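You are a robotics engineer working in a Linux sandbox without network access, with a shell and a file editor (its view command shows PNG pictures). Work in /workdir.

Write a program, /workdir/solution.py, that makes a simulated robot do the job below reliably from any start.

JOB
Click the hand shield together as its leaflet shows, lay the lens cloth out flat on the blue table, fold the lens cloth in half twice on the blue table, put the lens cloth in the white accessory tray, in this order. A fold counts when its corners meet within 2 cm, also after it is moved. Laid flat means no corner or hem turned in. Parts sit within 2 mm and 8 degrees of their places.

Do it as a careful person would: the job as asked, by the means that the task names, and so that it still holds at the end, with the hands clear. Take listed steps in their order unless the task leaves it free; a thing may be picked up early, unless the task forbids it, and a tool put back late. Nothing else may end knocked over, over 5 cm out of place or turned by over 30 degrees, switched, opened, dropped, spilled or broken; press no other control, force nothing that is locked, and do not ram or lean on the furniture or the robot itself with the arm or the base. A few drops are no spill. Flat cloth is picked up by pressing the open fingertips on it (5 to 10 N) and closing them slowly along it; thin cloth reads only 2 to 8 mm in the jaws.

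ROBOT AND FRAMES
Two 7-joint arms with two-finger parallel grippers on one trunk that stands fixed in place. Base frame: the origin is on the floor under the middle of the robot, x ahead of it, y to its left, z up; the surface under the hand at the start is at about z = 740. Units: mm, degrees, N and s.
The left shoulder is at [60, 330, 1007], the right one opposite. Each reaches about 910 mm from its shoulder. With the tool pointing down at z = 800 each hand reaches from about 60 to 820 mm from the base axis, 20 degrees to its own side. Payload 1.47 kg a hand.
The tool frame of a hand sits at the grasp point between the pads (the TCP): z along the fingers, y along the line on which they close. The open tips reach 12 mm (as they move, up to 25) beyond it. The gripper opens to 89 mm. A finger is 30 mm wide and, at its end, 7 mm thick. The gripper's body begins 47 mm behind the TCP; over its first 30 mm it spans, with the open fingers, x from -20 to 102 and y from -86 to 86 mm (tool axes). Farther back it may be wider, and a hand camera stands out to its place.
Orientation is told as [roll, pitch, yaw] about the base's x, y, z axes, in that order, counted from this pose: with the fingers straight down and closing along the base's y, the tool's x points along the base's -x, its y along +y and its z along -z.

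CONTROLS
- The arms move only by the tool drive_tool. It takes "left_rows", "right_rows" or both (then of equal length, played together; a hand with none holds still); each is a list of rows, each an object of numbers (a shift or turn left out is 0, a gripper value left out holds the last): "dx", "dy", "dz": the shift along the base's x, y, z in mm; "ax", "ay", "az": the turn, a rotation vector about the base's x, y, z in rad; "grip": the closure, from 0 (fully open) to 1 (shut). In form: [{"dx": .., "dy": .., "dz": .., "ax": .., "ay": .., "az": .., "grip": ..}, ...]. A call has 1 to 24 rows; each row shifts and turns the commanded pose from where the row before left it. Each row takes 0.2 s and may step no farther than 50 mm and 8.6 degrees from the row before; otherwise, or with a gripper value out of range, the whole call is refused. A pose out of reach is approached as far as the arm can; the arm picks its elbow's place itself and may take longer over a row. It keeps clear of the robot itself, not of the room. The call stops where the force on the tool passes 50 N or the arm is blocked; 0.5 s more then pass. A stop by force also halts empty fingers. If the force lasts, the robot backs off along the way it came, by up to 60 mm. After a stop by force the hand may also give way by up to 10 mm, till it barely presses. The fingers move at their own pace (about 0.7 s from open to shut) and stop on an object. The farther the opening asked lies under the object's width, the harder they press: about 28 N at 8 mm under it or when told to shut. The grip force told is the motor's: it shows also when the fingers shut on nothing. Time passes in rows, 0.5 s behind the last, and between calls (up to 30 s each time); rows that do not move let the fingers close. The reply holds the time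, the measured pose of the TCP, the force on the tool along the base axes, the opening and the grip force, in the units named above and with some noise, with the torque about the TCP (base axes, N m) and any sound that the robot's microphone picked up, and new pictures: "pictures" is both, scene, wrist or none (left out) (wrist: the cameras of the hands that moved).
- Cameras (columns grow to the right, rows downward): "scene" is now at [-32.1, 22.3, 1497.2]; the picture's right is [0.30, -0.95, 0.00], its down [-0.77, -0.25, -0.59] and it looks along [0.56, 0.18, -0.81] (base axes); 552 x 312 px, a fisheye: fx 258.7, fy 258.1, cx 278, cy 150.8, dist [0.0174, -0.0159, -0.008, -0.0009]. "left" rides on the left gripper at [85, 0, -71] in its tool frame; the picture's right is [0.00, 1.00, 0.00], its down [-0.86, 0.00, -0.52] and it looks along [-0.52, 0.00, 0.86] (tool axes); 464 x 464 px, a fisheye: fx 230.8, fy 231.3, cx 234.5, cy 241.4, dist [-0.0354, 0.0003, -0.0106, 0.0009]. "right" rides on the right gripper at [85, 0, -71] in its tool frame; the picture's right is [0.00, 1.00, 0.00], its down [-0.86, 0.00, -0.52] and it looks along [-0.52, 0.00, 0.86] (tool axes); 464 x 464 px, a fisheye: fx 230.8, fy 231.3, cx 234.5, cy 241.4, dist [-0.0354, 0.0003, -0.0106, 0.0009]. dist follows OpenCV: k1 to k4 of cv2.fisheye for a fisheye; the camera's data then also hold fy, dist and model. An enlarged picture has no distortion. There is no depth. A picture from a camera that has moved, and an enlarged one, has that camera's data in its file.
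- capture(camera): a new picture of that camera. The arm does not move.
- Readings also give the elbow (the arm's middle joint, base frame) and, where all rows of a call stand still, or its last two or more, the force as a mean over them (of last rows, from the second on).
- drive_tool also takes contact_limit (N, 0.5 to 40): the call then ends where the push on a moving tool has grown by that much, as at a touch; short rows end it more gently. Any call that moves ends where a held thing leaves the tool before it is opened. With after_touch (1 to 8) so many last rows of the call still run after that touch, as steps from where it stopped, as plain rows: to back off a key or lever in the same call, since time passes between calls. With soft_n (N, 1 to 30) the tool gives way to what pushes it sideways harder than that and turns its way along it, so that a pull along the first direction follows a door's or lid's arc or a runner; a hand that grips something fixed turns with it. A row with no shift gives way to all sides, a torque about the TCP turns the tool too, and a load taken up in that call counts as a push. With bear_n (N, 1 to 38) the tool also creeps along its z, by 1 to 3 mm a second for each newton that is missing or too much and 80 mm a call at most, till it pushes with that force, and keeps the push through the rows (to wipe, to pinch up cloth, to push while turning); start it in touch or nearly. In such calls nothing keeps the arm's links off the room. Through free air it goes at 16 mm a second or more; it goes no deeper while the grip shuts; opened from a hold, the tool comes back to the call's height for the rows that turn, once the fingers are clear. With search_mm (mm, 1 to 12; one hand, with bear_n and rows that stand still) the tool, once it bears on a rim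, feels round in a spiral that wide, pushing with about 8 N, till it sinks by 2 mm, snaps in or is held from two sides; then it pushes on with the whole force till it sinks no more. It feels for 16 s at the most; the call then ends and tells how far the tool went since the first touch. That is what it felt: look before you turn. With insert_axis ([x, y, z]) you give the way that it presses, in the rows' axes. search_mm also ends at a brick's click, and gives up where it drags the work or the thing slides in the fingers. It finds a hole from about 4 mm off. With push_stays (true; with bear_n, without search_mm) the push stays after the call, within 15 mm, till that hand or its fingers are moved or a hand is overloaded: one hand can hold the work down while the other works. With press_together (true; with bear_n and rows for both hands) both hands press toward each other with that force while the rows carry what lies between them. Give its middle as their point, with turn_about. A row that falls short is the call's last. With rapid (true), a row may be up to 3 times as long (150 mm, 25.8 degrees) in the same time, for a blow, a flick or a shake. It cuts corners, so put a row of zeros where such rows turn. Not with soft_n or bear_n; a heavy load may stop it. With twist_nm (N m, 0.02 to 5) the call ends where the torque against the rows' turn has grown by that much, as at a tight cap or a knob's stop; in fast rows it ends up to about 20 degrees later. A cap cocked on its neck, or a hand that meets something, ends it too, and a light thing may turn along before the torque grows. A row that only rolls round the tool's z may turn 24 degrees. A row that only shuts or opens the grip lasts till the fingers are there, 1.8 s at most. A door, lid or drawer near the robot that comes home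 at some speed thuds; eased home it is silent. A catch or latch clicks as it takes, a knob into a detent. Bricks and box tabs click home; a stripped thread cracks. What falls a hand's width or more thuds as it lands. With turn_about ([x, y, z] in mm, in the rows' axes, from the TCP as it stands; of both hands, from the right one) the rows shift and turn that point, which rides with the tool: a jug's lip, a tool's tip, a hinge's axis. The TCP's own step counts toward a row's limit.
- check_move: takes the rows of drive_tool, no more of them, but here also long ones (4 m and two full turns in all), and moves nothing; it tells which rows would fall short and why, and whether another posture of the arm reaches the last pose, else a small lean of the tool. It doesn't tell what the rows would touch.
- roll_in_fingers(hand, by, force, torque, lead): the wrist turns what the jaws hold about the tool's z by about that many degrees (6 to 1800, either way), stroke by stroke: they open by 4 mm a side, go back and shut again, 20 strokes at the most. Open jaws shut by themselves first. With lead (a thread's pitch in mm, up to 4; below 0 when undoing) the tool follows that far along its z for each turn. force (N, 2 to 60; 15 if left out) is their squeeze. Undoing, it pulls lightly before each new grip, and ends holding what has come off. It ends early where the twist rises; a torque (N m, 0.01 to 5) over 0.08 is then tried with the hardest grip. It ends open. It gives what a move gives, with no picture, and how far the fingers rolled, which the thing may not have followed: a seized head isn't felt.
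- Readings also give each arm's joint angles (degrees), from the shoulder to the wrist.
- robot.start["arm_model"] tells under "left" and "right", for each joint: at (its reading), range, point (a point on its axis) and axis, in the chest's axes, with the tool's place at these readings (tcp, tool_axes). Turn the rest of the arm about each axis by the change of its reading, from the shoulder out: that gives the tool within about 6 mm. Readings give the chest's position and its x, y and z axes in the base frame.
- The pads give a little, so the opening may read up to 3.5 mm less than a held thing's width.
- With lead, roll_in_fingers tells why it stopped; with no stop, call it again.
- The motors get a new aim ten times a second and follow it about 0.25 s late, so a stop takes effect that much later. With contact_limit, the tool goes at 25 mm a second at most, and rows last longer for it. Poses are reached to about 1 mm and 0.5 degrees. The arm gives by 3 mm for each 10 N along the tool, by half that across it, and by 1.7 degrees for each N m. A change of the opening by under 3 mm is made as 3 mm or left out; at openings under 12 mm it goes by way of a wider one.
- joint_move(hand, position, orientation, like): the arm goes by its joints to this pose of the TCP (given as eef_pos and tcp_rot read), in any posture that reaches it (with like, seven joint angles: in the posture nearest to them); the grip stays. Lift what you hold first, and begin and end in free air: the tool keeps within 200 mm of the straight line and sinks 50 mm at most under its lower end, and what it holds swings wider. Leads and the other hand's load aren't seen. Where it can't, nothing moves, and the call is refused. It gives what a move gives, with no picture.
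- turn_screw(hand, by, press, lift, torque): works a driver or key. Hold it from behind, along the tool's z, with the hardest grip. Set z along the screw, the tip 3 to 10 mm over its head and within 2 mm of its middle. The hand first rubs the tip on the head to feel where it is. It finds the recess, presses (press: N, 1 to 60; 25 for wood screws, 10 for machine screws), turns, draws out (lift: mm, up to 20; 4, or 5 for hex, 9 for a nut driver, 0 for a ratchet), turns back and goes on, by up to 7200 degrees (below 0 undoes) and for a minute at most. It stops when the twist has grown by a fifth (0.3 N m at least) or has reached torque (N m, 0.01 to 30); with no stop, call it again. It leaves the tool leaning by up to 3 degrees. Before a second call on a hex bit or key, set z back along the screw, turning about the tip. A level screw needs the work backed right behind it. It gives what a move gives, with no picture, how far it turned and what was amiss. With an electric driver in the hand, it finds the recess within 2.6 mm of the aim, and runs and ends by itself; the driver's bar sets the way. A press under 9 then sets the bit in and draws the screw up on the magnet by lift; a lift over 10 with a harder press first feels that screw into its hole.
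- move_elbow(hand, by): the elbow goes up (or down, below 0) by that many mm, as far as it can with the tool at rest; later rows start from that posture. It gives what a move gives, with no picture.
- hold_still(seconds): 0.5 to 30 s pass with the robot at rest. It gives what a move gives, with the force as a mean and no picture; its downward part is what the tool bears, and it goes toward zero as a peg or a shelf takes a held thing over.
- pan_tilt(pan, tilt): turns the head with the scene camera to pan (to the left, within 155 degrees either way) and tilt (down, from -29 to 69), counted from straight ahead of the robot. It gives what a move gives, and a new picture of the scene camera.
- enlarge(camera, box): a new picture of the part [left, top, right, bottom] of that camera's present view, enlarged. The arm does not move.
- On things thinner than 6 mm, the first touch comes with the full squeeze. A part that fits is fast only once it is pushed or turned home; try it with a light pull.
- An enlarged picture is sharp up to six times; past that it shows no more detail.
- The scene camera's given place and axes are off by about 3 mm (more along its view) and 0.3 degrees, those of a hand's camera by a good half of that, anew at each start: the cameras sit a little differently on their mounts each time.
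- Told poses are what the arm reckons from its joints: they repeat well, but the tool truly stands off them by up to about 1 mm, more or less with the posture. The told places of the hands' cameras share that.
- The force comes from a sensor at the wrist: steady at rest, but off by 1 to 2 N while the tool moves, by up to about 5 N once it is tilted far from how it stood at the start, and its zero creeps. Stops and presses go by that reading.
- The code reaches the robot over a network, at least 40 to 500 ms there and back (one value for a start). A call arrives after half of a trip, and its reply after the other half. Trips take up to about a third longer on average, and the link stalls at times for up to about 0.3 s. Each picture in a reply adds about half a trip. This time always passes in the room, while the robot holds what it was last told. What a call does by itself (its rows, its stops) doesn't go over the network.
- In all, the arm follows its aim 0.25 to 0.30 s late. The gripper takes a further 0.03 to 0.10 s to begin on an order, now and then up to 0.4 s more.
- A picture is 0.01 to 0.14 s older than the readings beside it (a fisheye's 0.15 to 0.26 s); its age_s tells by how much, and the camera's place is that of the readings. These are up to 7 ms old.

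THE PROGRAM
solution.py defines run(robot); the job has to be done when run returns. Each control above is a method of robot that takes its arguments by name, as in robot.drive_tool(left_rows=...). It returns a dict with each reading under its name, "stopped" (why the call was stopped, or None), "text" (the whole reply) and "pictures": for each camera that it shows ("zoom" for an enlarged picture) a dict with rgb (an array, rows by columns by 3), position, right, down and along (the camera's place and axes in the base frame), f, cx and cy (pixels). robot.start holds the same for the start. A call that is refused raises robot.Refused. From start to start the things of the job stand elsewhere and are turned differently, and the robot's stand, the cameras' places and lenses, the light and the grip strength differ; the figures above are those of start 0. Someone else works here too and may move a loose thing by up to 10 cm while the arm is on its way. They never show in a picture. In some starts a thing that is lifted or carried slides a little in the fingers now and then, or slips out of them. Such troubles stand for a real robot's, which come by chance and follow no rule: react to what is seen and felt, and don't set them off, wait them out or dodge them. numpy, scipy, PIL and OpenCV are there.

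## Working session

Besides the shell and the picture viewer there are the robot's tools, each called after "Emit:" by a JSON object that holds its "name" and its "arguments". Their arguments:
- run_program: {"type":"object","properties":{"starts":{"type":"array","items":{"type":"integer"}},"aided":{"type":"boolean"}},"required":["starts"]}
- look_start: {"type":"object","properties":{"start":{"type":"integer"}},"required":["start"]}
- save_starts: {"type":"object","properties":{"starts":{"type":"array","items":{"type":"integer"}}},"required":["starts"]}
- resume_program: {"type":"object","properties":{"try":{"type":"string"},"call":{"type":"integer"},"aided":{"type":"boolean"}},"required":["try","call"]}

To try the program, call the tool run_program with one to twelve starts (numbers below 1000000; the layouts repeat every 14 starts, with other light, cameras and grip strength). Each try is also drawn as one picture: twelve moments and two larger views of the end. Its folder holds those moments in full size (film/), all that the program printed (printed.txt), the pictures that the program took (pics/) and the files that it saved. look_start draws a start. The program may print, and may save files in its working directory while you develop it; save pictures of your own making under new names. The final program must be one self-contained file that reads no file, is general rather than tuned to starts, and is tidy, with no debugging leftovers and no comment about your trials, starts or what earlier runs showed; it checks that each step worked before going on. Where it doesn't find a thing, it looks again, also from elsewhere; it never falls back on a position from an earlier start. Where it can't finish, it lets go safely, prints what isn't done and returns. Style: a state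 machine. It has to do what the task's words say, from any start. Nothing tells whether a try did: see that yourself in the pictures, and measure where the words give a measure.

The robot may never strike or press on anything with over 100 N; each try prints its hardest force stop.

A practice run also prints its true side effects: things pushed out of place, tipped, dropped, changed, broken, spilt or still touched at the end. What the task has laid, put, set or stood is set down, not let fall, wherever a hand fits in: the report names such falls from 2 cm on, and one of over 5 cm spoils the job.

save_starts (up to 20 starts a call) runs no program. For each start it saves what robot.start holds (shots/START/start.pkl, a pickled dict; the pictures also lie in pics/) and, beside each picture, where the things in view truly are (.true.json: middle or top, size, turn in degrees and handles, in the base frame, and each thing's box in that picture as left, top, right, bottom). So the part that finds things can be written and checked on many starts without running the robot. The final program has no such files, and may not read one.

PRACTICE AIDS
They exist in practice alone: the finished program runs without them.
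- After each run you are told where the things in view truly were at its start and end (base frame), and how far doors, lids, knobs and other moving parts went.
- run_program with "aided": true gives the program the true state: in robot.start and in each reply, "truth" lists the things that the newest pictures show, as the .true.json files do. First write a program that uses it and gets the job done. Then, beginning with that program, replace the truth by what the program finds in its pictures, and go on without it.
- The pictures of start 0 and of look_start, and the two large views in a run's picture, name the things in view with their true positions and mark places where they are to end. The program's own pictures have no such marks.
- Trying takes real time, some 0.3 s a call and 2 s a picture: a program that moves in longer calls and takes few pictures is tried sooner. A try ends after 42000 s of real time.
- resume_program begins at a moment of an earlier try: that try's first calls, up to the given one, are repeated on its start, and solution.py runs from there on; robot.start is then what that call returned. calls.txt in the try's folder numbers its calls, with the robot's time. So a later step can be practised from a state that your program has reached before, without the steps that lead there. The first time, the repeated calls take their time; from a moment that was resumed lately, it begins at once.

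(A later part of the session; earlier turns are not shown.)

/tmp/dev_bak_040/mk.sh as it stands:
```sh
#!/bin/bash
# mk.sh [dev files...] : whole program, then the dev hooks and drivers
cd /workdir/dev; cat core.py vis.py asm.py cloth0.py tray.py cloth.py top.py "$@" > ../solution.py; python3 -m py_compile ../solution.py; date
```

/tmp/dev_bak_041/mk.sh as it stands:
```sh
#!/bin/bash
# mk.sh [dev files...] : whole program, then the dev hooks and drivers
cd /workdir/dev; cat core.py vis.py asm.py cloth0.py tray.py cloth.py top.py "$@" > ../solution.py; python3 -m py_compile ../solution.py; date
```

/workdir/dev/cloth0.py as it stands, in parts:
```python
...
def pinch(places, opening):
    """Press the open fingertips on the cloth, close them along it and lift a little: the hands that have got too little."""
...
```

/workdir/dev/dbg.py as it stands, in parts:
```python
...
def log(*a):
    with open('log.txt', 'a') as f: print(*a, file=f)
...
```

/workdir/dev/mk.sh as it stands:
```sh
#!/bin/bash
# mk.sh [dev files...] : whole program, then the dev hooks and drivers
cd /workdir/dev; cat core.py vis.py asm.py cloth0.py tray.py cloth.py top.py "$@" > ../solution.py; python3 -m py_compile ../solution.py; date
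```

```bash
cd /workdir; python3 - <<'E'
import json,glob,numpy as np
R=[json.loads(l) for f in sorted(glob.glob('runs/039_*/pinch.jsonl')) for l in open(f)]
out=[]
for p in R:
    w=np.radians(p['way']); line=np.array([np.cos(w),np.sin(w)]); fwd=np.array([line[1],-line[0]])
    i,j=(0,3) if p['hand']=='right' else (1,2)
    K=np.array(p['K'])[:,:2]; K2=np.array(p['K2'])[:,:2]; tip=np.array(p['pos1'][:2])
    off=(tip-(K[i]+K[j])/2)@fwd
    dn,df=(K2[i]-K[i])@fwd,(K2[j]-K[j])@fwd
    out.append((p['opening'],p['hand'][0],round(off,1),round(dn),round(df),round((dn+df)/2-off,1),p.get('w2'),p['w3'],p['force'],p['inset'],p['lean'],round(p['dt'],1)))
for o in sorted(out): print(*o)
E
```

```text
30 l -5.2 15 -17 4.0 2.0 2.0 8 25 -25.0 6.1
30 l -3.5 20 -19 4.0 2.4 2.1 16 7 8.0 5.9
30 l 2.3 17 -10 1.3 2.0 2.0 8 14 -25.0 6.0
30 l 8.4 27 -8 1.1 2.4 1.9 8 7 -12.0 5.9
30 r -6.5 29 -12 15.1 1.6 1.6 8 14 30.0 6.0
30 r -1.9 10 -22 -3.9 2.6 1.9 4 14 30.0 5.8
30 r -1.5 16 -16 1.5 2.4 2.4 8 7 38.0 5.9
30 r 3.3 21 -10 2.2 2.0 2.0 8 7 30.0 6.0
30 r 6.7 24 -8 1.4 1.2 1.2 16 25 30.0 2.3
35 l -2.8 12 -22 -2.1 6.3 2.1 8 7 -25.0 5.8
35 l 1.0 22 -14 3.1 2.1 2.1 8 7 -25.0 5.8
35 l 2.9 17 -12 -0.6 2.1 2.1 4 25 0.0 5.9
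35 r -4.9 -14 -15 -9.5 0.0 0.0 8 14 30.0 2.9
35 r 1.9 17 -12 0.7 2.0 2.0 4 14 30.0 6.0
35 r 2.3 12 -14 -3.3 2.6 1.9 4 14 30.0 5.8
40 l -4.2 14 -15 3.6 2.4 2.1 8 25 -12.0 5.9
40 l -1.8 16 -16 1.6 2.4 2.4 8 25 8.0 5.8
40 r -6.4 13 -19 3.4 2.0 2.0 8 14 38.0 6.1
40 r -1.3 6 -10 -0.6 1.9 1.9 8 7 30.0 5.8
40 r 0.3 15 -18 -1.8 2.3 2.1 8 14 45.0 5.8
40 r 1.0 24 -15 3.5 1.5 1.5 4 25 45.0 2.8
40 r 3.2 16 -18 -4.0 1.5 1.5 4 25 48.0 5.8
40 r 3.6 14 -12 -2.6 1.5 1.5 8 14 42.0 1.9
40 r 7.2 23 -4 2.4 1.7 1.7 8 14 30.0 6.0
45 l 2.1 24 -15 2.5 1.9 1.9 8 25 -12.0 5.8
45 l 2.8 16 -14 -1.9 2.4 2.4 8 25 0.0 5.8
45 l 6.0 19 -6 0.6 2.1 2.1 8 25 8.0 1.9
45 l 8.1 11 -13 -9.1 1.6 1.6 4 14 8.0 5.8
45 r -3.2 10 -20 -1.9 1.5 1.5 4 25 44.0 5.8
45 r -0.2 18 -21 -1.3 2.0 2.0 8 7 41.0 6.0
45 r 5.2 22 -4 3.9 1.9 1.6 8 7 30.0 5.9
50 l -6.6 33 -22 12.4 3.2 2.0 16 25 8.0 2.3
50 l -3.2 22 -20 4.3 2.4 2.4 8 14 -12.0 5.8
50 l 0.4 28 -18 4.6 2.6 2.6 8 25 8.0 5.9
50 r -7.3 19 -28 2.8 2.4 2.1 8 25 40.0 5.8
50 r -3.8 16 -16 3.9 3.2 2.3 8 7 30.0 6.1
50 r 1.0 26 -33 -4.7 3.1 2.4 8 7 39.0 5.9
58 l -8.6 47 -25 19.4 2.9 2.9 4 14 0.0 5.8
58 l 1.1 35 -27 3.1 2.3 2.3 4 14 -12.0 6.0
58 l 1.7 24 -22 -0.7 10.8 10.4 4 25 0.0 2.8
58 l 4.9 30 -22 -1.1 2.7 2.1 4 25 0.0 5.8
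58 l 6.3 31 -24 -2.9 3.1 2.1 8 7 0.0 5.9
58 r -10.2 28 -27 10.7 2.9 2.5 8 25 42.0 5.8
58 r -7.3 29 -30 6.8 2.4 2.4 8 14 40.0 5.8
58 r -1.9 31 -31 1.9 5.9 2.1 16 7 37.0 5.9
58 r -1.2 26 -14 7.3 2.1 2.1 8 7 32.0 5.8
58 r 4.0 39 -15 8.0 3.3 2.1 8 25 47.0 5.8
68 l -9.8 29 -31 8.6 2.5 2.1 8 7 0.0 5.8
68 l -4.9 37 -36 5.5 3.5 2.9 8 7 -25.0 6.0
68 l -2.8 37 -30 6.2 2.6 2.6 16 25 -12.0 5.8
68 l -1.9 35 -27 5.9 5.5 2.0 8 14 0.0 6.1
68 l -0.8 34 -24 5.6 2.9 2.9 4 25 8.0 5.8
68 l 0.8 34 -31 0.7 2.1 2.1 8 14 -12.0 5.8
68 l 3.1 50 -45 -0.5 2.0 2.0 8 25 -12.0 2.9
68 l 3.3 42 -23 6.4 6.7 1.9 8 14 -25.0 6.0
68 l 5.8 37 -30 -2.2 4.0 2.0 8 14 -12.0 6.0
68 r 1.3 42 -22 8.7 3.2 2.9 16 7 30.0 5.8
68 r 4.8 41 -32 -0.7 3.8 2.1 4 25 47.0 5.9
68 r 4.9 30 -28 -3.8 3.3 2.7 8 14 37.0 5.8
68 r 10.0 37 -35 -9.0 1.9 1.9 8 14 30.0 5.9
```

```bash
cd /workdir/dev; cat v45.py; cat pv.py | head -60; ls ../runs/041_start14[4-7]/p_*corner_shot* ../runs/04[01]_*/p_*corner_shot* | sort -u | sed 's/..\/runs\///' | tr '\n' ' '
```

```text
import sys
from pv import *
ims=[]
for spec in sys.argv[2:]:
    pic,pos,axes,op,T,o,f=load(spec); im=np.ascontiguousarray(pic['rgb']).copy(); K=corners_of(T)
    if K is not None:
        for i,k in enumerate(K):
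            q=project(pic,k).astype(int); cv2.circle(im,tuple(map(int,q)),3,[(255,0,0),(0,160,0),(0,0,255),(200,0,200)][i],1)
    h,w=im.shape[:2]; s=520/max(h,w); im=cv2.resize(im,(int(w*s),int(h*s)),interpolation=cv2.INTER_AREA)
    cv2.putText(im,spec,(3,14),0,0.5,(0,0,0),1); ims.append(im)
tile(ims,int(sys.argv[1]))
# plan views of saved looks: pv.py cols half step  run:start:picnum[@u,v] ...
import sys, glob, pickle, re; sys.path[:0] = ['/workdir', '/workdir/dev']
import solution as S; S.log = lambda *a: None
from solution import *
from PIL import Image
np.set_printoptions(suppress=True, precision=1, linewidth=200)
def zone_in(d):
    for l in open(d + '/log.txt'):
        if l.startswith('zone'): return np.array([float(x) for x in re.findall(r'[-\d.]+', l)])
    k = int(d.split('start')[-1]) % 14
    return np.array((320, 322.5) if k in (0, 2, 3, 6, 9, 10) else (370, 122.5) if k in (7, 11) else (370, 172.5))
def load(spec):
    r, s, n = spec.split(':'); d = f'/workdir/runs/{int(r):03d}_start{s}'
    f = glob.glob(f'{d}/p_{int(n):03d}_*.pkl')[0]; return (*pickle.load(open(f, 'rb')), zone_in(d), f)
def corners_of(T):
    t = next((t for t in T or [] if t['name'] == 'lens cloth'), None)
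    return None if t is None else np.array(t['own_corners'])
def view(spec, half, step, mark=True):
    spec, _, c = spec.partition('@'); pic, pos, axes, op, T, o, f = load(spec)
    if c == 'raw': im = cv2.resize(pic['rgb'], (int(2 * half / step) + 1,) * 2); P = None
    else:
        c = o + [float(x) for x in c.split(',')] if c else on_plane(pic, np.array(pic['rgb'].shape[1::-1]) / 2, TABLE)[:2] if pic.get('model') != 'fisheye' else o + [160, 170]
        P = Plan(pic, c, half, TABLE + 2, step); im = P.rgb.copy()
    K = corners_of(T)
    if mark and K is not None and P:
        for i, k in enumerate(K):
            q = P.cell(on_plane(pic, project(pic, k), TABLE + 2)).astype(int); cv2.circle(im, tuple(map(int, q)), 2, [(255, 0, 0), (0, 160, 0), (0, 0, 255), (200, 0, 200)][i], -1)
    if P: im = np.ascontiguousarray(im[::-1, ::-1])
    cv2.putText(im, spec, (3, 14), 0, 0.45, (0, 0, 0), 1); return im
def tile(ims, cols):
    h, w = max(i.shape[0] for i in ims), max(i.shape[1] for i in ims); out = np.zeros((-(-len(ims) // cols) * h, cols * w, 3), np.uint8)
    for n, im in enumerate(ims): out[n // cols * h:n // cols * h + im.shape[0], n % cols * w:n % cols * w + im.shape[1]] = im
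    Image.fromarray(out).save('/workdir/pics/m.png')
if __name__ == '__main__':
    tile([view(s, float(sys.argv[2]), float(sys.argv[3])) for s in sys.argv[4:]], int(sys.argv[1]))
040_start125/p_020_corner_shot.pkl 040_start125/p_021_corner_shot.pkl 040_start125/p_045_corner_shot.pkl 040_start125/p_046_corner_shot.pkl 040_start126/p_026_corner_shot.pkl 040_start126/p_027_corner_shot.pkl 040_start127/p_015_corner_shot.pkl 040_start127/p_016_corner_shot.pkl 040_start129/p_021_corner_shot.pkl 040_start129/p_022_corner_shot.pkl 040_start129/p_045_corner_shot.pkl 040_start129/p_046_corner_shot.pkl 040_start130/p_021_corner_shot.pkl 040_start130/p_022_corner_shot.pkl 040_start132/p_021_corner_shot.pkl 040_start132/p_022_corner_shot.pkl 040_start133/p_029_corner_shot.pkl 040_start133/p_030_corner_shot.pkl 040_start134/p_030_corner_shot.pkl 040_start134/p_031_corner_shot.pkl 041_start144/p_059_corner_shot.pkl 041_start144/p_060_corner_shot.pkl 041_start146/p_083_corner_shot.pkl 041_start146/p_084_corner_shot.pkl 041_start146/p_086_corner_shot.pkl 041_start147/p_052_corner_shot.pkl 041_start147/p_053_corner_shot.pkl 
```

```bash
cd /workdir/dev; cat core.py
```

```text
import math
from collections import Counter
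from contextlib import suppress
from enum import Enum

import cv2
import numpy as np
from scipy import interpolate, ndimage, optimize
from scipy.spatial.transform import Rotation

DOWN = np.diag([-1.0, 1.0, -1.0])
UP = np.array([0.0, 0.0, 1.0])
CAMERA_IN_TOOL = np.array([85.0, 0.0, -71.0])
STILL = [{}, {}]
TABLE = 740.0


class Trouble(Exception):
    """A step did not work."""


class Slip(Trouble):
    """What a hand held has left it."""


# ---------------------------------------------------------------- geometry

def unit(v):
    v = np.asarray(v, float)
    return v / max(np.linalg.norm(v), 1e-9)


def length(v):
    return float(np.linalg.norm(v))


def at(xy, z):
    return np.array([xy[0], xy[1], z], float)


def heading(degrees):
    return np.array([math.cos(math.radians(degrees)), math.sin(math.radians(degrees))])


def bearing(v):
    return math.degrees(math.atan2(v[1], v[0]))


def wrap(degrees, period=360.0):
    return (degrees + period / 2) % period - period / 2


def turn(axis, degrees):
    return Rotation.from_rotvec(unit(axis) * math.radians(degrees)).as_matrix()


def rotvec(matrix):
    return Rotation.from_matrix(matrix).as_rotvec()


def tool(yaw, lean=0.0, toward=0.0):
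    """Fingers down, turned by yaw, then leant so that they point toward a bearing."""
    return turn(at(heading(toward - 90), 0), lean) @ turn(UP, yaw) @ DOWN


def frame(along, closing):
    """The tool's axes from the way the fingers point and the line on which they close."""
    z = unit(along)
    y = unit(closing - z * np.dot(closing, z))
    return np.column_stack([np.cross(y, z), y, z])


def angles_of(axes):
    return [float(a) for a in Rotation.from_matrix(axes @ DOWN.T).as_euler("xyz", degrees=True)]


def grip_for(opening):
    return float(np.clip(1 - opening / 88.8, 0, 1))


class Pose:
    """Where a thing is: its origin and its axes."""

    def __init__(self, origin, axes=np.eye(3)):
        self.origin, self.axes = np.array(origin, float), axes

    @property
    def yaw(self):
        return bearing(self.axes[:, 0])

    @property
    def tilt(self):
        return math.degrees(math.acos(np.clip(self.axes[2, 2], -1, 1)))

    def __call__(self, points):
        return self.origin + np.asarray(points, float) @ self.axes.T

    def __matmul__(self, other):
        return Pose(self(other.origin), self.axes @ other.axes)

    def inverse(self):
        return Pose(-self.origin @ self.axes, self.axes.T)

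    def nudged(self, by):
        """Shifted (mm) and turned (degrees) along its own axes."""
        return self @ Pose(by[:3], Rotation.from_rotvec(by[3:], degrees=True).as_matrix())


def level(xy, z, yaw):
    return Pose(at(xy, z), turn(UP, yaw))


# ---------------------------------------------------------------- cameras

def project(pic, points):
    d = np.asarray(points, float) - pic["position"]
    x, y, z = d @ pic["right"], d @ pic["down"], d @ pic["along"]
    if pic.get("model") == "fisheye":
        r = np.maximum(np.hypot(x, y), 1e-9)
        t = np.arctan2(r, z)
        s = t * np.polyval(np.r_[pic["dist"][::-1], 1], t * t) / r
    else:
        s = 1 / np.maximum(z, 1e-6)
    return np.stack([pic["cx"] + pic["f"] * x * s, pic["cy"] + pic.get("fy", pic["f"]) * y * s], -1)


def rays(pic, pixels):
    pixels = np.asarray(pixels, float)
    x = (pixels[..., 0] - pic["cx"]) / pic["f"]
    y = (pixels[..., 1] - pic["cy"]) / pic.get("fy", pic["f"])
    z = np.ones_like(x)
    if pic.get("model") == "fisheye":
        r = np.maximum(np.hypot(x, y), 1e-9)
        t = r.copy()
        for _ in range(8):
            t = r / np.polyval(np.r_[pic["dist"][::-1], 1], np.minimum(t, 1.5) ** 2)
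        x, y, z = x * np.sin(t) / r, y * np.sin(t) / r, np.cos(t)
    d = x[..., None] * pic["right"] + y[..., None] * pic["down"] + z[..., None] * pic["along"]
    return d / np.linalg.norm(d, axis=-1, keepdims=True)


def on_plane(pic, pixels, z):
    d = rays(pic, pixels)
    return pic["position"] + d * ((z - pic["position"][2]) / d[..., 2])[..., None]


def mounted(pic, hand):
    """A hand camera's data with the tool at this pose."""
    return dict(pic, position=hand(CAMERA_IN_TOOL), right=hand.axes[:, 1],
                down=hand.axes @ [-0.856, 0, -0.517], along=hand.axes @ [-0.517, 0, 0.856])


def box_round(pic, points):
    """The part of the picture that holds these points."""
    pixels = project(pic, points)
    height, width = pic["rgb"].shape[:2]
    low = np.clip(pixels.min(0), 0, [width - 20, height - 20])
    high = np.clip(pixels.max(0), low + 20, [width, height])
    return [int(low[0]), int(low[1]), int(high[0]), int(high[1])]


def square(centre, half, z):
    return np.array([[centre[0] + a * half, centre[1] + b * half, z] for a in (-1, 0, 1) for b in (-1, 0, 1)])


class Plan:
    """A picture redrawn on a level plane as seen from above: rows run along x, columns along y."""

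    def __init__(self, pic, centre, half, z, step=1.0):
        self.pic, self.z, self.step = pic, z, step
        half = np.broadcast_to(half, 2)
        self.origin = np.asarray(centre[:2], float) - half
        i, j = np.mgrid[:int(2 * half[0] / step) + 1, :int(2 * half[1] / step) + 1]
        self.x, self.y = self.origin[0] + i * step, self.origin[1] + j * step
        pixels = project(pic, np.dstack([self.x, self.y, np.full(i.shape, z)])).astype(np.float32)
        height, width = pic["rgb"].shape[:2]
        self.seen = (pixels >= 0).all(2) & (pixels[..., 0] <= width - 1) & (pixels[..., 1] <= height - 1)
        self.rgb = cv2.remap(np.ascontiguousarray(pic["rgb"]), pixels[..., 0], pixels[..., 1], cv2.INTER_LINEAR)

    def place(self, cells):
        """Base x, y of (column, row) cells."""
        return self.origin + np.asarray(cells, float)[..., ::-1] * self.step

    def cell(self, xy):
        return ((np.asarray(xy, float)[..., :2] - self.origin) / self.step)[..., ::-1]


# ---------------------------------------------------------------- arms

class Kinematics:
    """The arm's own model: where the tool is for given joints, and the reverse."""

    def __init__(self, model, chest, chest_axes):
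        axes = np.array(chest_axes, float).T
        self.zero = np.radians(model["at"])
        self.limits = np.radians(model["range"])
        self.points = np.array(model["point"]) @ axes.T + chest
        self.axes = np.array([unit(axes @ a) for a in model["axis"]])
        self.tcp = axes @ model["tcp"] + chest
        self.tool = axes @ np.array(model["tool_axes"]).T
        self.shoulder = self.points[0]

    def forward(self, joints):
        spin, shift = np.eye(3), np.zeros(3)
        points, axes = [], []
        turns = Rotation.from_rotvec(self.axes * (joints - self.zero)[:, None]).as_matrix()
        for point, axis, step in zip(self.points, self.axes, turns):
            points.append(spin @ point + shift)
            axes.append(spin @ axis)
            shift = shift + spin @ (point - step @ point)
            spin = spin @ step
        return spin @ self.tcp + shift, spin @ self.tool, np.array(points), np.array(axes)

    def solve(self, position, axes, seed):
        """Joints near the seed that reach the pose, or None."""
        joints = np.array(seed, float)
        for _ in range(60):
            p, r, points, joint_axes = self.forward(joints)
            error = np.r_[(position - p) / 300, rotvec(axes @ r.T)]
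            if length(error) < 1e-3:
                return joints
            jacobian = np.vstack([np.cross(joint_axes, p - points).T / 300, joint_axes.T])
            step = jacobian.T @ np.linalg.solve(jacobian @ jacobian.T + 2e-3 * np.eye(6), error)
            joints = joints + step * min(1, 0.4 / max(np.abs(step).max(), 1e-9))
        return None

    def margin(self, joints):
        """Degrees left to the nearest joint limit or to the stretched elbow."""
        room = np.minimum(joints - self.limits[:, 0], self.limits[:, 1] - joints)
        return float(min(np.degrees(room).min(), np.degrees(joints[3]) - 22))

    def posture(self, position, axes):
        """Elbow-up joints for the pose, or None."""
        reach = position - self.shoulder
        first = math.radians(bearing(reach)) * self.axes[0][2]
        best = None
        for last in (-2.0, 0.0, 2.0):
            joints = self.solve(position, axes, [first, 0.3, 0, 1.7, 0, 1.2, last])
            if joints is not None:
                joints[6] = wrap(joints[6], 2 * math.pi)
                cost = abs(joints[2]) + abs(joints[4])
                if self.margin(joints) > 0 and (best is None or cost < best[0]):
                    best = cost, joints
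        return None if best is None else best[1]

    def ease(self, hand):
        """The margin of the joints with the tool at this pose."""
        joints = self.posture(hand.origin, hand.axes)
        return -1.0 if joints is None else self.margin(joints)


class Arm:
    """One arm with its camera. It keeps track of the commanded pose, from which drive_tool's rows count."""

    def __init__(self, rig, name):
        start = rig.robot.start
        self.rig, self.name, self.side = rig, name, 1 if name == "left" else -1
        self.model = Kinematics(start["arm_model"][name], np.array(start["chest position"]), start["chest axes"])
        self.lens, self.eye, self.gains = None, CAMERA_IN_TOOL, np.ones(3)
        self.sync()

    def reading(self, key):
        return self.rig.last[f"{self.name}_{key}"]

    @property
    def position(self):
        return np.array(self.reading("eef_pos"), float)

    @property
    def axes(self):
        return Rotation.from_euler("xyz", self.reading("tcp_rot"), degrees=True).as_matrix() @ DOWN

    @property
    def pose(self):
        return Pose(self.position, self.axes)

    @property
    def joints(self):
        return np.radians(self.reading("joint angles"))

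    @property
    def opening(self):
        return float(self.reading("grip_width"))

    @property
    def force(self):
        return np.array(self.reading("wrist_force"), float)

    @property
    def torque(self):
        return 1000 * np.array(self.reading("torque"), float)

    def holds(self, width):
        return abs(self.opening - width) < 4.5 and self.reading("grasp_force") > 6

    @property
    def loaded(self):
        return self.opening > 15 and self.reading("grasp_force") > 6

    def sync(self):
        self.aim, self.aim_axes = self.position, self.axes

    def rows(self, position=None, axes=None, opening=None, speed=240.0, count=None):
        """Rows for a straight move from the commanded pose, which is moved on to its end."""
        position = self.aim if position is None else np.asarray(position, float)
        axes = self.aim_axes if axes is None else axes
        shift, spin = position - self.aim, rotvec(axes @ self.aim_axes.T)
        count = count or max(1, math.ceil(length(shift) / (0.2 * speed)), math.ceil(length(spin) / 0.145))
        row = dict(zip(("dx", "dy", "dz", "ax", "ay", "az"), map(float, np.r_[shift, spin] / count)))
        if opening is not None:
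            row["grip"] = grip_for(opening)
        self.aim, self.aim_axes = position.copy(), axes
        return [dict(row) for _ in range(count)]

    def drive(self, rows, **options):
        return self.rig.drive({self: rows}, **options)

    def move(self, position=None, axes=None, opening=None, speed=240.0, **options):
        return self.drive(self.rows(position, axes, opening, speed), **options)

    def home_in(self, goal):
        """Correct the command until the readings show the goal, along the tool's x."""
        for _ in range(3):
            way = goal.axes[:, 0]
            miss = (goal.origin - self.position) @ way
            if abs(miss) < 0.6:
                return
            self.drive(self.rows(self.aim + 0.7 * miss * way) + STILL)

    def feel(self, position, limit=4.0):
        """Move slowly; tells whether the tool touched something on the way."""
        return bool(self.move(position, speed=25, contact_limit=limit)["stopped"])

    def travel(self, position, axes, opening=None):
        """Go through free air to a pose, by the joints where a straight move would wind up the wrist."""
        position = np.asarray(position, float)
        goal = self.model.posture(position, axes)
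        if goal is None:
            raise Trouble(f"the {self.name} hand does not reach {np.round(position)}")
        if np.abs(goal - self.joints)[[2, 4]].max() > 1.2 or not self.passable(position, axes):
            self.move(at(self.aim, max(self.aim[2], 910)))
            self.aim, self.aim_axes = at(position, max(position[2], 910)), axes
            self.rig.call([self], "joint_move", hand=self.name, position=self.aim.tolist(),
                          orientation=angles_of(axes), like=np.degrees(goal).tolist())
            self.sync()
        self.drive(self.rows(position, axes, opening) + STILL)

    def passable(self, position, axes):
        """Whether the joints keep off their limits on the straight way to a pose."""
        joints, spin = self.joints, rotvec(axes @ self.aim_axes.T)
        count = max(1, math.ceil(length(position - self.aim) / 120), math.ceil(length(spin) / 0.5))
        for s in np.arange(1, count + 1) / count:
            joints = self.model.solve(self.aim + s * (position - self.aim),
                                      Rotation.from_rotvec(s * spin).as_matrix() @ self.aim_axes, joints)
            if joints is None or self.model.margin(joints) < 3:
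                return False
        return True

    def park(self):
        self.travel([330, 480 * self.side, 1020], tool(180))

    def look(self, points=None):
        """A picture of the hand's camera, enlarged round the points if there are any."""
        if points is None:
            pic = self.rig.capture(self.name)
        else:
            pic = self.rig.enlarge(self.name, box_round(mounted(self.lens, self.pose), points))
        return dict(pic, position=self.pose(self.eye), rgb=np.minimum(pic["rgb"] * self.gains, 255).astype(np.uint8))


class Rig:
    """The robot with its two arms and its latest readings."""

    def __init__(self, robot):
        self.robot, self.last, self.snapped = robot, robot.start, False
        self.arms = self.left, self.right = Arm(self, "left"), Arm(self, "right")

    def note(self, reply):
        self.last = {**self.last, **reply}
        self.snapped |= "snap" in reply["text"]
        return reply

    def call(self, arms, control, **arguments):
        """Use a control that moves these arms."""
        try:
            return self.note(getattr(self.robot, control)(**arguments))
        except self.robot.Refused as refusal:
            for arm in arms:
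                arm.sync()
            raise Trouble(str(refusal)) from refusal

    def drive(self, plan, **options):
        """Play rows for one or both arms. Any stop but an expected touch is a Trouble."""
        count = max(len(rows) for rows in plan.values())
        plan = {arm: rows + [{}] * (count - len(rows)) for arm, rows in plan.items()}
        for first in range(0, count, 24):
            part = {f"{arm.name}_rows": rows[first:first + 24] for arm, rows in plan.items()}
            reply = self.call(plan, "drive_tool", **part, **options)
            if reply["stopped"]:
                break
        for arm in plan:
            if reply["stopped"] or "bear_n" in options or length(arm.aim - arm.position) > 12 + length(arm.force):
                arm.sync()
        if reply["stopped"] and not ("contact_limit" in options and "changed by" in reply["stopped"]):
            raise (Slip if "left the tool" in reply["stopped"] else Trouble)(reply["stopped"])
        return reply

    def capture(self, camera):
        return self.robot.capture(camera=camera)["pictures"][camera]

    def enlarge(self, camera, box):
        return self.robot.enlarge(camera=camera, box=box)["pictures"]["zoom"]
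```

```bash
cd /workdir/dev; python3 v45.py 3 41:144:59 41:146:83 41:146:86 41:147:52 41:144:60 41:146:84
```

```text
Traceback (most recent call last):
  File "/workdir/dev/v45.py", line 2, in <module>
    from pv import *
  File "/workdir/dev/pv.py", line 3, in <module>
    import solution as S; S.log = lambda *a: None
    ^^^^^^^^^^^^^^^^^^^^
  File "/workdir/solution.py", line 2106, in <module>
    CASE = {'146': (1, [0.9, 0.1, -1.5], [1, 1.03, 1.12]), '143': (2, [0.6, 2, -0.8], [1.01, 1, 1.01])}[os.getcwd().split('start')[-1][:3]]
           ~~~~~~~~~~~~~~~~~~~~~~~~~~~~~~~~~~~~~~~~~~~~~~~~~~~~~~~~~~~~~~~~~~~~~~~~~~~~~~~~~~~~~~~~~~~~^^^^^^^^^^^^^^^^^^^^^^^^^^^^^^^^^^^^
KeyError: '/wo'
```

View /workdir/pics/m.png

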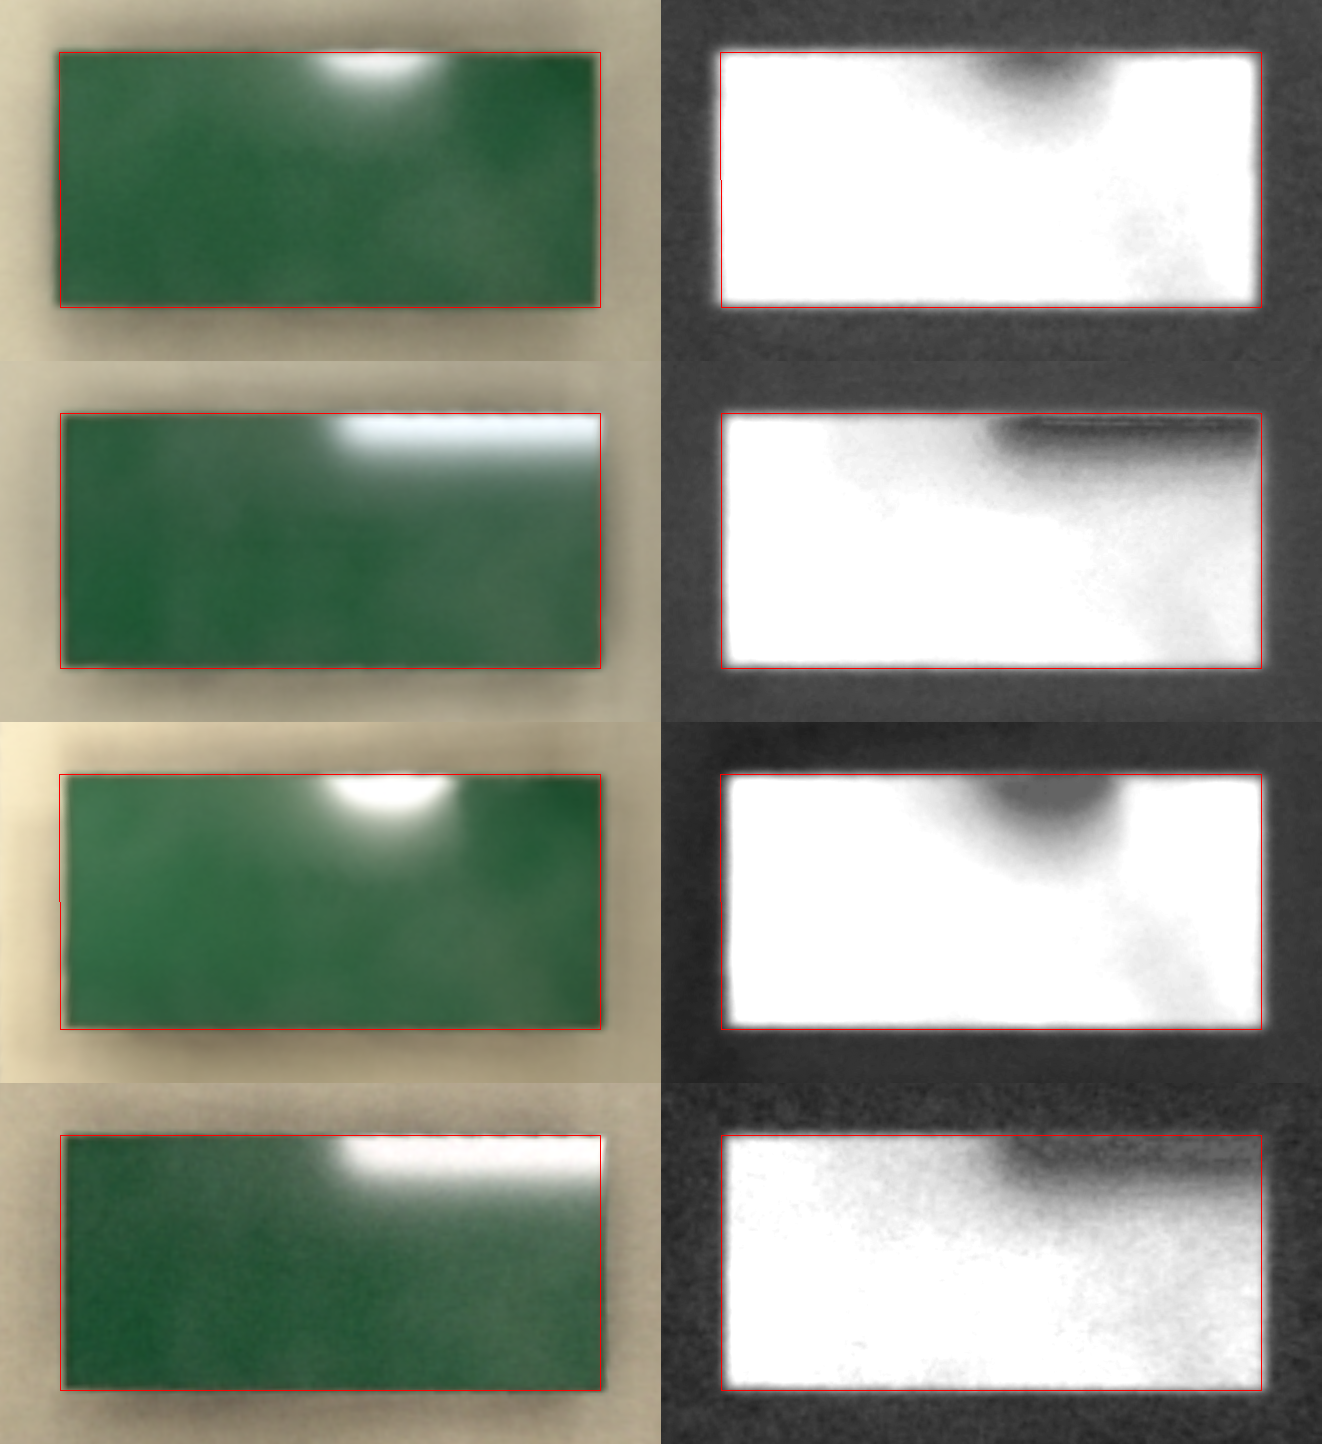

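```bash
cd /workdir/dev; ./mk.sh; python3 v45.py 3 41:144:59 41:146:83 41:146:86 41:147:52 41:144:60 41:146:84 && echo ok
```

```text
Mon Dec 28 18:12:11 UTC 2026
ok
```

View /workdir/pics/m.png

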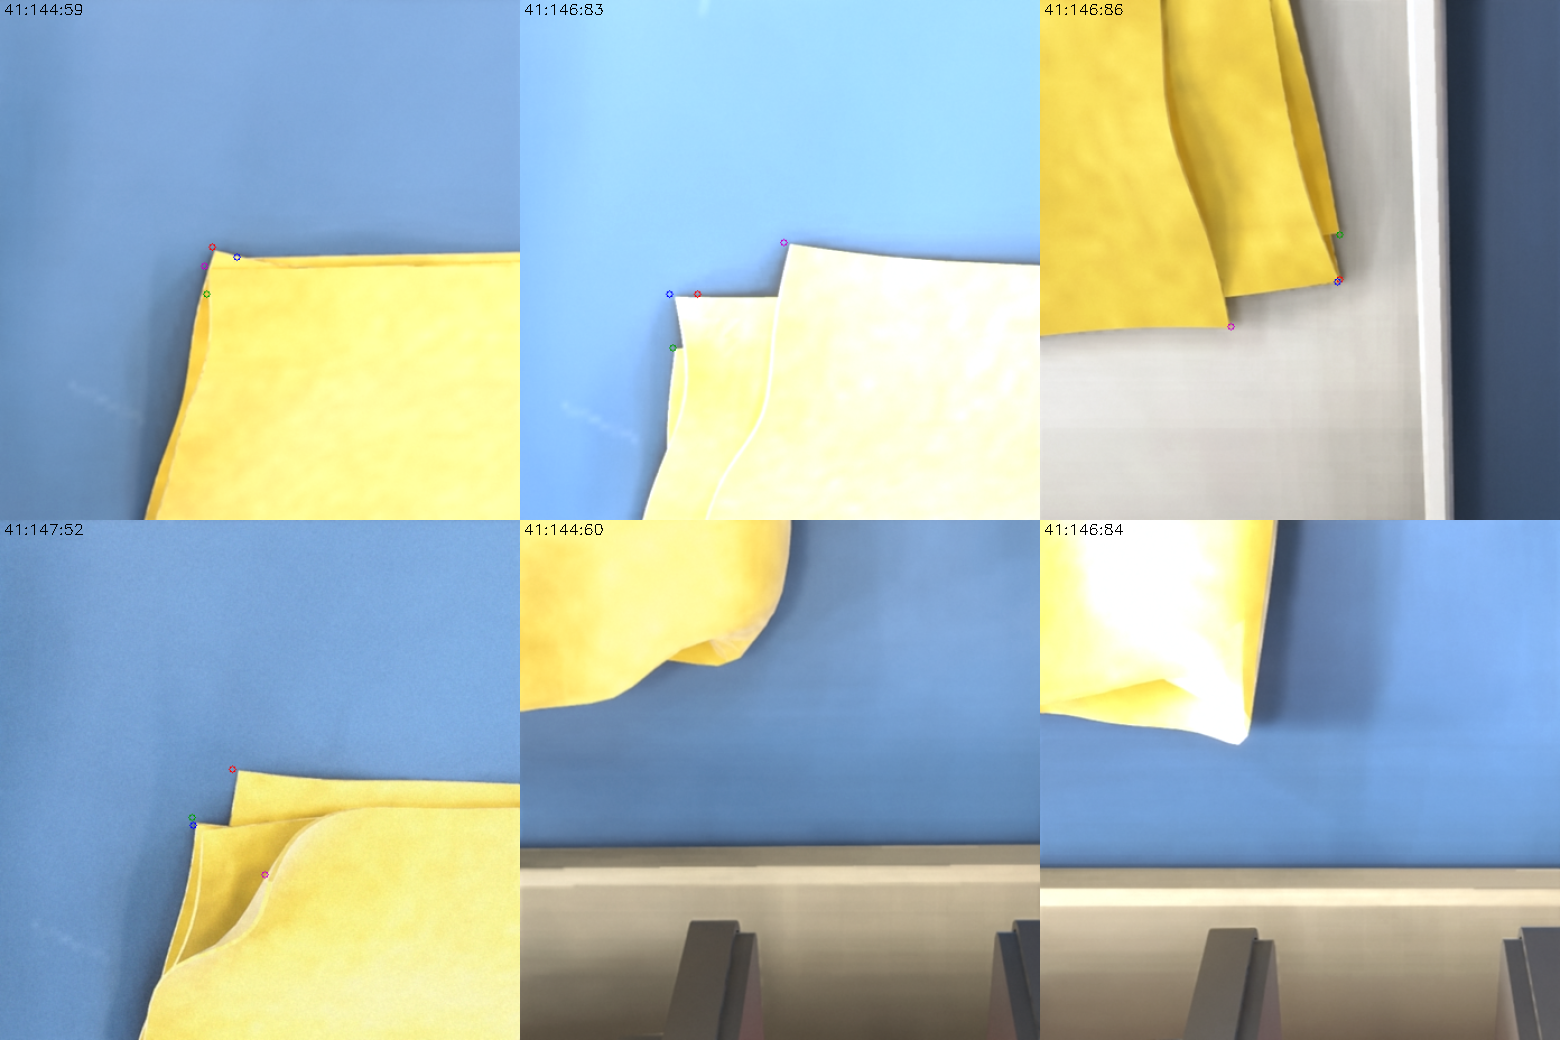

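```bash
cd /workdir/dev; cat > v47.py <<'E'
import re,glob,sys,numpy as np,json
rows=[]
for r in sys.argv[1:]:
  for f in sorted(glob.glob(f'/workdir/runs/{r}_*/log.txt')):
    L=open(f).read().split('\n'); last=None
    for n,l in enumerate(L):
        m=re.search(r'pic (\d+)_survey cloth (\[\[.*\]\]) top (\d+) open ([\d.]+)',l)
        if m: last=m
        m=re.search(r'shape t(\d+) area ([\d.]+) rect (\[\[.*\]\]) size \[(.*?)\] misfit \[(.*?)\]',l)
        if m and last and float(m[2])>0.9:
            K=np.array(json.loads(last[2])); R=np.array(json.loads(m[3])); K=K[[np.argmin(np.linalg.norm(K[:,:2]-c,axis=1)) for c in R]]
            nxt=next((x for x in L[n:] if x.startswith('==')),'')
            print(f[14:26],last[1],m[2],'size',m[4].replace('.','').split(),'misfit',m[5].replace('.','').split(),'gap',np.linalg.norm(K[:,:2]-R,axis=1).round().astype(int),'z',K[:,2],'top',last[3],'open',last[4],nxt[3:13])
E
python3 v47.py 040 041 | tr -d "'" | sed 's/start//'
```

```text
040_125 018 0.97 size [297, 292, -1] misfit [4, 4, 4] gap [2 1 6 4] z [ 1 10  4  5] top 10 open 0.99 FOLD_ONCE 
040_125 043 0.96 size [297, 291, 1] misfit [4, 4, 3] gap [2 1 6 3] z [3 8 2 5] top 8 open 0.98 FOLD_ONCE 
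040_126 024 0.97 size [299, 292, 3] misfit [7, 4, 3] gap [12 11 17 15] z [1 1 1 1] top 6 open 0.99 FOLD_ONCE 
040_127 012 0.92 size [293, 285, 3] misfit [14, 22, 11] gap [ 4  6 17 58] z [19  1  1 29] top 30 open 0.90 SLIDE_CLOT
040_127 013 0.95 size [291, 294, -1] misfit [9, 5, 5] gap [ 1  2 13 15] z [1 1 1 9] top 14 open 0.96 FOLD_ONCE 
040_128 038 0.94 size [296, 289, -3] misfit [22, 11, 5] gap [ 3  4  8 36] z [ 3  1 15  1] top 15 open 0.96 LAY_BACK t
040_129 019 0.97 size [295, 294, -1] misfit [6, 3, 6] gap [6 4 4 6] z [1 8 6 2] top 10 open 0.99 FOLD_ONCE 
040_129 043 0.96 size [296, 292, 1] misfit [7, 3, 5] gap [6 5 7 7] z [ 1  6 10  1] top 10 open 0.97 FOLD_ONCE 
040_130 019 0.97 size [298, 291, 3] misfit [6, 3, 4] gap [2 4 8 4] z [1 1 1 1] top 9 open 0.99 FOLD_ONCE 
040_132 019 0.97 size [297, 291, 2] misfit [4, 2, 5] gap [3 4 7 8] z [1 7 3 6] top 7 open 0.98 FOLD_ONCE 
040_132 048 0.96 size [297, 290, -0] misfit [24, 4, 4] gap [ 3  5 10 38] z [ 7  1  6 19] top 19 open 0.97 LAY_BACK t
040_133 027 0.97 size [297, 293, 1] misfit [6, 4, 2] gap [0 7 3 6] z [3 1 1 4] top 8 open 0.98 FOLD_ONCE 
040_134 028 0.97 size [298, 291, 3] misfit [5, 5, 3] gap [4 5 7 4] z [ 7  1 10  1] top 12 open 0.98 FOLD_ONCE 
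040_135 039 0.98 size [298, 295, -1] misfit [13, 6, 4] gap [ 7  1 12  5] z [4 1 1 1] top 11 open 0.99 LAY_BACK t
041_138 094 0.95 size [295, 287, 1] misfit [4, 6, 8] gap [12  3  3 12] z [19  1  1 14] top 19 open 0.96 LAY_BACK t
041_139 062 0.93 size [293, 292, -0] misfit [30, 18, 7] gap [ 6  6 62  5] z [1 1 1 6] top 14 open 0.95 TURN_CLOTH
041_139 074 0.91 size [284, 288, -2] misfit [5, 5, 5] gap [ 6  9  6 16] z [ 2 16  8  1] top 18 open 0.94 SLIDE_CLOT
041_139 075 0.93 size [288, 293, -1] misfit [8, 6, 4] gap [8 9 8 4] z [ 1 16  4  1] top 16 open 0.95 RETURN_TRA
041_140 074 0.93 size [293, 287, 2] misfit [21, 14, 11] gap [ 7 11 10 32] z [13  1  8  1] top 26 open 0.93 SLIDE_CLOT
041_140 075 0.95 size [289, 294, -1] misfit [12, 3, 9] gap [ 5  6  8 13] z [11  1  7  1] top 17 open 0.96 LAY_BACK t
041_141 087 0.92 size [298, 284, -2] misfit [30, 19, 9] gap [13 68  1 22] z [ 7 11  1 22] top 22 open 0.93 LAY_BACK t
041_141 091 0.96 size [298, 292, -0] misfit [11, 6, 6] gap [ 7 13  8 18] z [ 1  1  1 23] top 23 open 0.97 TURN_CLOTH
041_143 067 0.95 size [296, 291, -0] misfit [36, 9, 4] gap [ 2  1  2 69] z [1 4 2 1] top 10 open 0.97 TURN_CLOTH
041_143 076 0.94 size [295, 290, -1] misfit [38, 12, 6] gap [ 1  4 71  7] z [1 1 4 1] top 10 open 0.95 TURN_CLOTH
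041_143 082 0.92 size [288, 292, -1] misfit [15, 11, 10] gap [ 9  4 10 29] z [2 1 1 1] top 24 open 0.94 LAY_BACK t
041_144 053 0.97 size [298, 290, 1] misfit [5, 3, 3] gap [2 0 6 7] z [ 1  5  3 16] top 16 open 0.97 FOLD_ONCE 
041_145 049 0.96 size [297, 289, -1] misfit [8, 4, 5] gap [2 2 8 3] z [5 9 1 7] top 9 open 0.97 FOLD_ONCE 
041_145 085 0.93 size [289, 293, -1] misfit [17, 15, 6] gap [10 10  4 23] z [3 5 9 1] top 24 open 0.93 LAY_BACK t
041_145 089 0.96 size [297, 290, -1] misfit [7, 4, 7] gap [4 2 7 6] z [1 1 7 1] top 7 open 0.97 FOLD_ONCE 
041_146 048 0.95 size [296, 289, 1] misfit [8, 3, 5] gap [8 6 9 8] z [1 1 3 1] top 8 open 0.97 FOLD_ONCE 
041_146 077 0.96 size [296, 290, 0] misfit [8, 4, 7] gap [ 4  3 11  9] z [1 7 9 8] top 10 open 0.98 FOLD_ONCE 
041_147 042 0.93 size [290, 289, 0] misfit [16, 7, 9] gap [24  2  9  5] z [19  5  1  5] top 20 open 0.96 LAY_BACK t
041_147 046 0.95 size [296, 288, 5] misfit [8, 5, 6] gap [ 4  2  4 12] z [16  7  2  6] top 16 open 0.97 FOLD_ONCE 
```

```bash
cd /workdir/dev; grep -n "def calibrate" -A42 vis.py; grep -n "def shades" -A12 vis.py; grep -n "def colours" -A10 vis.py;  grep -n "def biggest" -A10 vis.py; ls ../runs/041_start146 | head -30; ls ../runs/041_start146/pics | head; cat tray.py
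```

```text
214:def calibrate(arm):
215-    """Find the hand camera's colour cast and dimness from the grey gripper, and its true place from the open fingers."""
216-    half = arm.opening / 2
217-    edges = np.concatenate([e for s in (-1, 1) for e in (
218-        edge([15, s * (half + 7.29), -2], [15, s * (half + 7.29), 9], [0, s, 0], 0.6),
219-        edge([14, s * (half + 3.5), 12.55], [14, s * (half + 6), 12.55], UP, 0.2),
220-        edge([-11, s * half, 11.98], [11, s * half, 11.98], UP, 1),
221-        edge([-15.06, s * half, -12], [-15.06, s * half, 7], [-1, 0, 0], 1))])
222-    arm.lens, views = arm.rig.capture(arm.name), []
223-    body = arm.lens["rgb"][395:440, 150:320].reshape(-1, 3)
224-    grey = body[body.max(1) <= max(249, np.percentile(body.max(1), 5))].mean(0) + 1
225-    arm.gains = np.minimum(max(grey.max(), 195) / grey, 6)
226-    for box in ([95, 270, 175, 350], [294, 270, 374, 350]):
227-        pic = mounted(arm.rig.enlarge(arm.name, box), Pose(np.zeros(3)))
228-        views.append((pic, -60 * np.log(shades(pic["rgb"] * arm.gains).max(0) + 20)))
229-    guesses = [(np.zeros(3), 40)] + [(corner, 14) for corner in block((-1, 2), (-1.2, 1.2), (-3.5, 0.5))]
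230-    fingers, share = max((align(views, lambda pic, pose: edges, Pose(guess), (0, 1, 2), (reach, 8, 4, 2), 1.5) for guess, reach in guesses),
231-                         key=lambda fit: fit[1])
232-    if share > 0.28 and length(fingers.origin) < 9:
233-        arm.eye = CAMERA_IN_TOOL - fingers.origin + [0.35, 0.1, -2.2]
234-
235-
236-CLEAR = Model("clear cover glass", cyan, [slab(108.4, 51.4, 0, 3)], glow=2)
237-FILTER = Model("dark green filter glass", green, [slab(108, 51, 2.5, 3)])
238-RETAINER = Model("yellow retainer", amber, [slab(108.3, 51.3, 0, 12)])
239-GRIP = GripModel("black grip", black, [block((-55, 55), (-14, 14), (20, 42), 4.5), block((15, 55), (-14.2, 14.2), (0, 20)),
240-                                       block((-32, -20), (-6, 6), (0, 20))])
241-HOLDER = Model("window holder", not_red, [slab(115.2, 58.2, 18.2, 18.5)], gap=40)
242-SHELL = Model("red shell", lambda rgb: -not_red(rgb), [slab(259, 204, 28.5, 29)])
243-SOCKET = Model("grip socket", dull, [slab(47.2, 35.2, 0, 9.5)])
244-
245-
3:def shades(rgb):
4-    return np.moveaxis(cv2.GaussianBlur(rgb.astype(np.float32), (0, 0), 0.6), 2, 0)
5-
6-
7-def cyan(rgb):
8-    r, g, b = shades(rgb)
9-    return (g + b) / 2 - r
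10-
11-
12-def green(rgb):
13-    r, g, b = shades(rgb)
14-    return np.minimum(g - r, 1.5 * (g - b))
15-
42:def colours(pic, points):
43-    """Red, green and blue where the picture shows these points."""
44-    pixels = project(pic, points)
45-    return [ndimage.map_coordinates(shade, pixels.T[::-1], order=1) for shade in shades(pic["rgb"])]
46-
47-
48-def biggest(mask):
49-    labels, count = ndimage.label(mask)
50-    return labels == 1 + np.bincount(labels.ravel())[1:].argmax() if count else mask
51-
52-
48:def biggest(mask):
49-    labels, count = ndimage.label(mask)
50-    return labels == 1 + np.bincount(labels.ravel())[1:].argmax() if count else mask
51-
52-
53-def hull(mask):
54-    """The mask with its dents and holes filled."""
55-    points = cv2.findNonZero(mask.astype(np.uint8))
56-    return mask if points is None else cv2.fillConvexPoly(mask.astype(np.uint8), cv2.convexHull(points), 1) > 0
57-
58-
calls.txt
film
film.png
fold.jsonl
log.txt
p_001_survey.pkl
p_002_measure.pkl
p_003_find.pkl
p_004_size_up.pkl
p_005_line_up.pkl
p_006_measure.pkl
p_007_find.pkl
p_008_size_up.pkl
p_009_survey.pkl
p_010_measure.pkl
p_011_find.pkl
p_012_size_up.pkl
p_013_survey.pkl
p_014_measure.pkl
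p_015_find.pkl
p_016_size_up.pkl
p_017_line_up.pkl
p_018_measure.pkl
p_019_find.pkl
p_020_size_up.pkl
p_021_line_up.pkl
p_022_measure.pkl
p_023_measure.pkl
p_024_find.pkl
p_025_size_up.pkl
000_left.json
000_left.png
000_right.json
000_right.png
000_scene.json
000_scene.png
001_left.json
001_left.png
002_zoom.json
002_zoom.png
# ---------------------------------------------------------------- the tray and the free part of the table

def unblue(rgb):
    r, _, b = shades(rgb)
    return np.minimum(r - b, 0)


def blue(rgb):
    r, g, b = shades(rgb)
    return (b > 1.25 * r + 4) & (b > g)


def white(rgb):
    high, low = shades(rgb).max(0), shades(rgb).min(0)
    return (high - low < 0.2 * high) & (high > 90)


TRAY = Model("white tray", unblue, [slab(220, 220, 0, 30)])


class Zone:
    """The free part of the table: u counts from a finger's width inside its front edge, v from the left edge of the board."""

    def __init__(self, arm, shell):
        guess = shell.mean(0)[:2] + [-234, 114]
        for offset in ((140, 170), (110, 110), (150, 240)):
            plan = Plan(look_over(arm, guess + offset, 350), guess + [130, 120], 250, TABLE, 2.0)
            free = biggest(ndimage.binary_opening((blue(plan.rgb) | yellow(plan.rgb)) & plan.seen, iterations=2))
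            if free.sum() * plan.step ** 2 > 70000:
                front = np.median(plan.x[free.argmax(0), 0][free.sum(0) > 100])
                beside = free.any(1) & (np.abs(plan.x[:, 0] - front - 200) < 140)
                edge_y = np.percentile(plan.y[0, free.argmax(1)][beside], 60)
                self.origin = np.array([front + 7, max(edge_y - 2, shell[:, 1].max() + 5)])
                if length(self.origin - guess) < 130:
                    return
        raise Trouble("the free part of the table is not in sight")

    def __call__(self, u, v, height=None):
        return self.origin + [u, v] if height is None else at(self.origin + [u, v], TABLE + height)


class Tray:
    """The tray stands close to the cloth, so it is slid aside by its rim while the cloth is spread."""

    def __init__(self, rig, zone):
        self.arm, self.zone = rig.left, zone
        self.home = self.pose = None
        self.aside = level(zone(130, 512), TABLE, 0)

    def find(self):
        """Measure where the tray stands, and give the picture."""
        guess = self.zone(190, 440) if self.pose is None else self.pose.origin[:2]
        for offset in ((0, -40), (-40, 40), (20, -130)):
            pic = look_over(self.arm, guess + offset, 330)
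            plan = Plan(pic, self.zone(230, 450), (228, 260), TABLE + 22, 2.0)
            off_leaflet = (plan.x < self.zone(375, 0)[0]) | (plan.y > self.zone(0, 330)[1])
            mask = biggest(ndimage.binary_opening(white(plan.rgb) & plan.seen & off_leaflet))
            if hull(mask).sum() * plan.step ** 2 > 30000:
                corners = oblong(plan, mask)
                rough = level(corners.mean(0), TABLE, wrap(bearing(corners[1] - corners[0]), 90))
                pose, share = TRAY.fit(pic, rough, reaches=(14, 8, 6))
                if share > 0.6:
                    self.pose = pose
                    return pic
        raise Trouble("the tray is not in sight")

    def stands_at(self, goal):
        return length(self.pose.origin - goal.origin) < 12 and abs(wrap(self.pose.yaw - goal.yaw, 90)) < 7

    def slide_to(self, goal):
        """Take the tray by its right rim and slide it until it is seen to stand at the goal."""
        arm = self.arm
        for _ in range(4):
            self.find()
            if self.stands_at(goal):
                self.home = self.home or self.pose
                return
            grasp, release = (Pose(pose([0, -107.5, 38]), tool(pose.yaw + 180)) for pose in (self.pose, goal))
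            arm.travel(grasp.origin + 90 * UP, grasp.axes, 36)
            arm.move(grasp.origin + 32 * UP)
            if not arm.feel(grasp.origin, 6.0):
                arm.move(opening=0)
            if 1.5 < arm.opening < 15:
                self.home = self.home or self.pose
                arm.move(release.origin, release.axes, speed=120)
                self.pose = goal
            arm.drive(arm.rows(opening=30) + arm.rows(arm.aim + 85 * UP))
        raise Trouble("the tray does not slide to its place")

    def distance(self, points):
        """How far points lie outside the tray's rim, or inside it if below zero."""
        return np.abs((points - self.pose.origin[:2]) @ self.pose.axes[:2, :2]).max(-1) - TRAY.size[0] / 2
```

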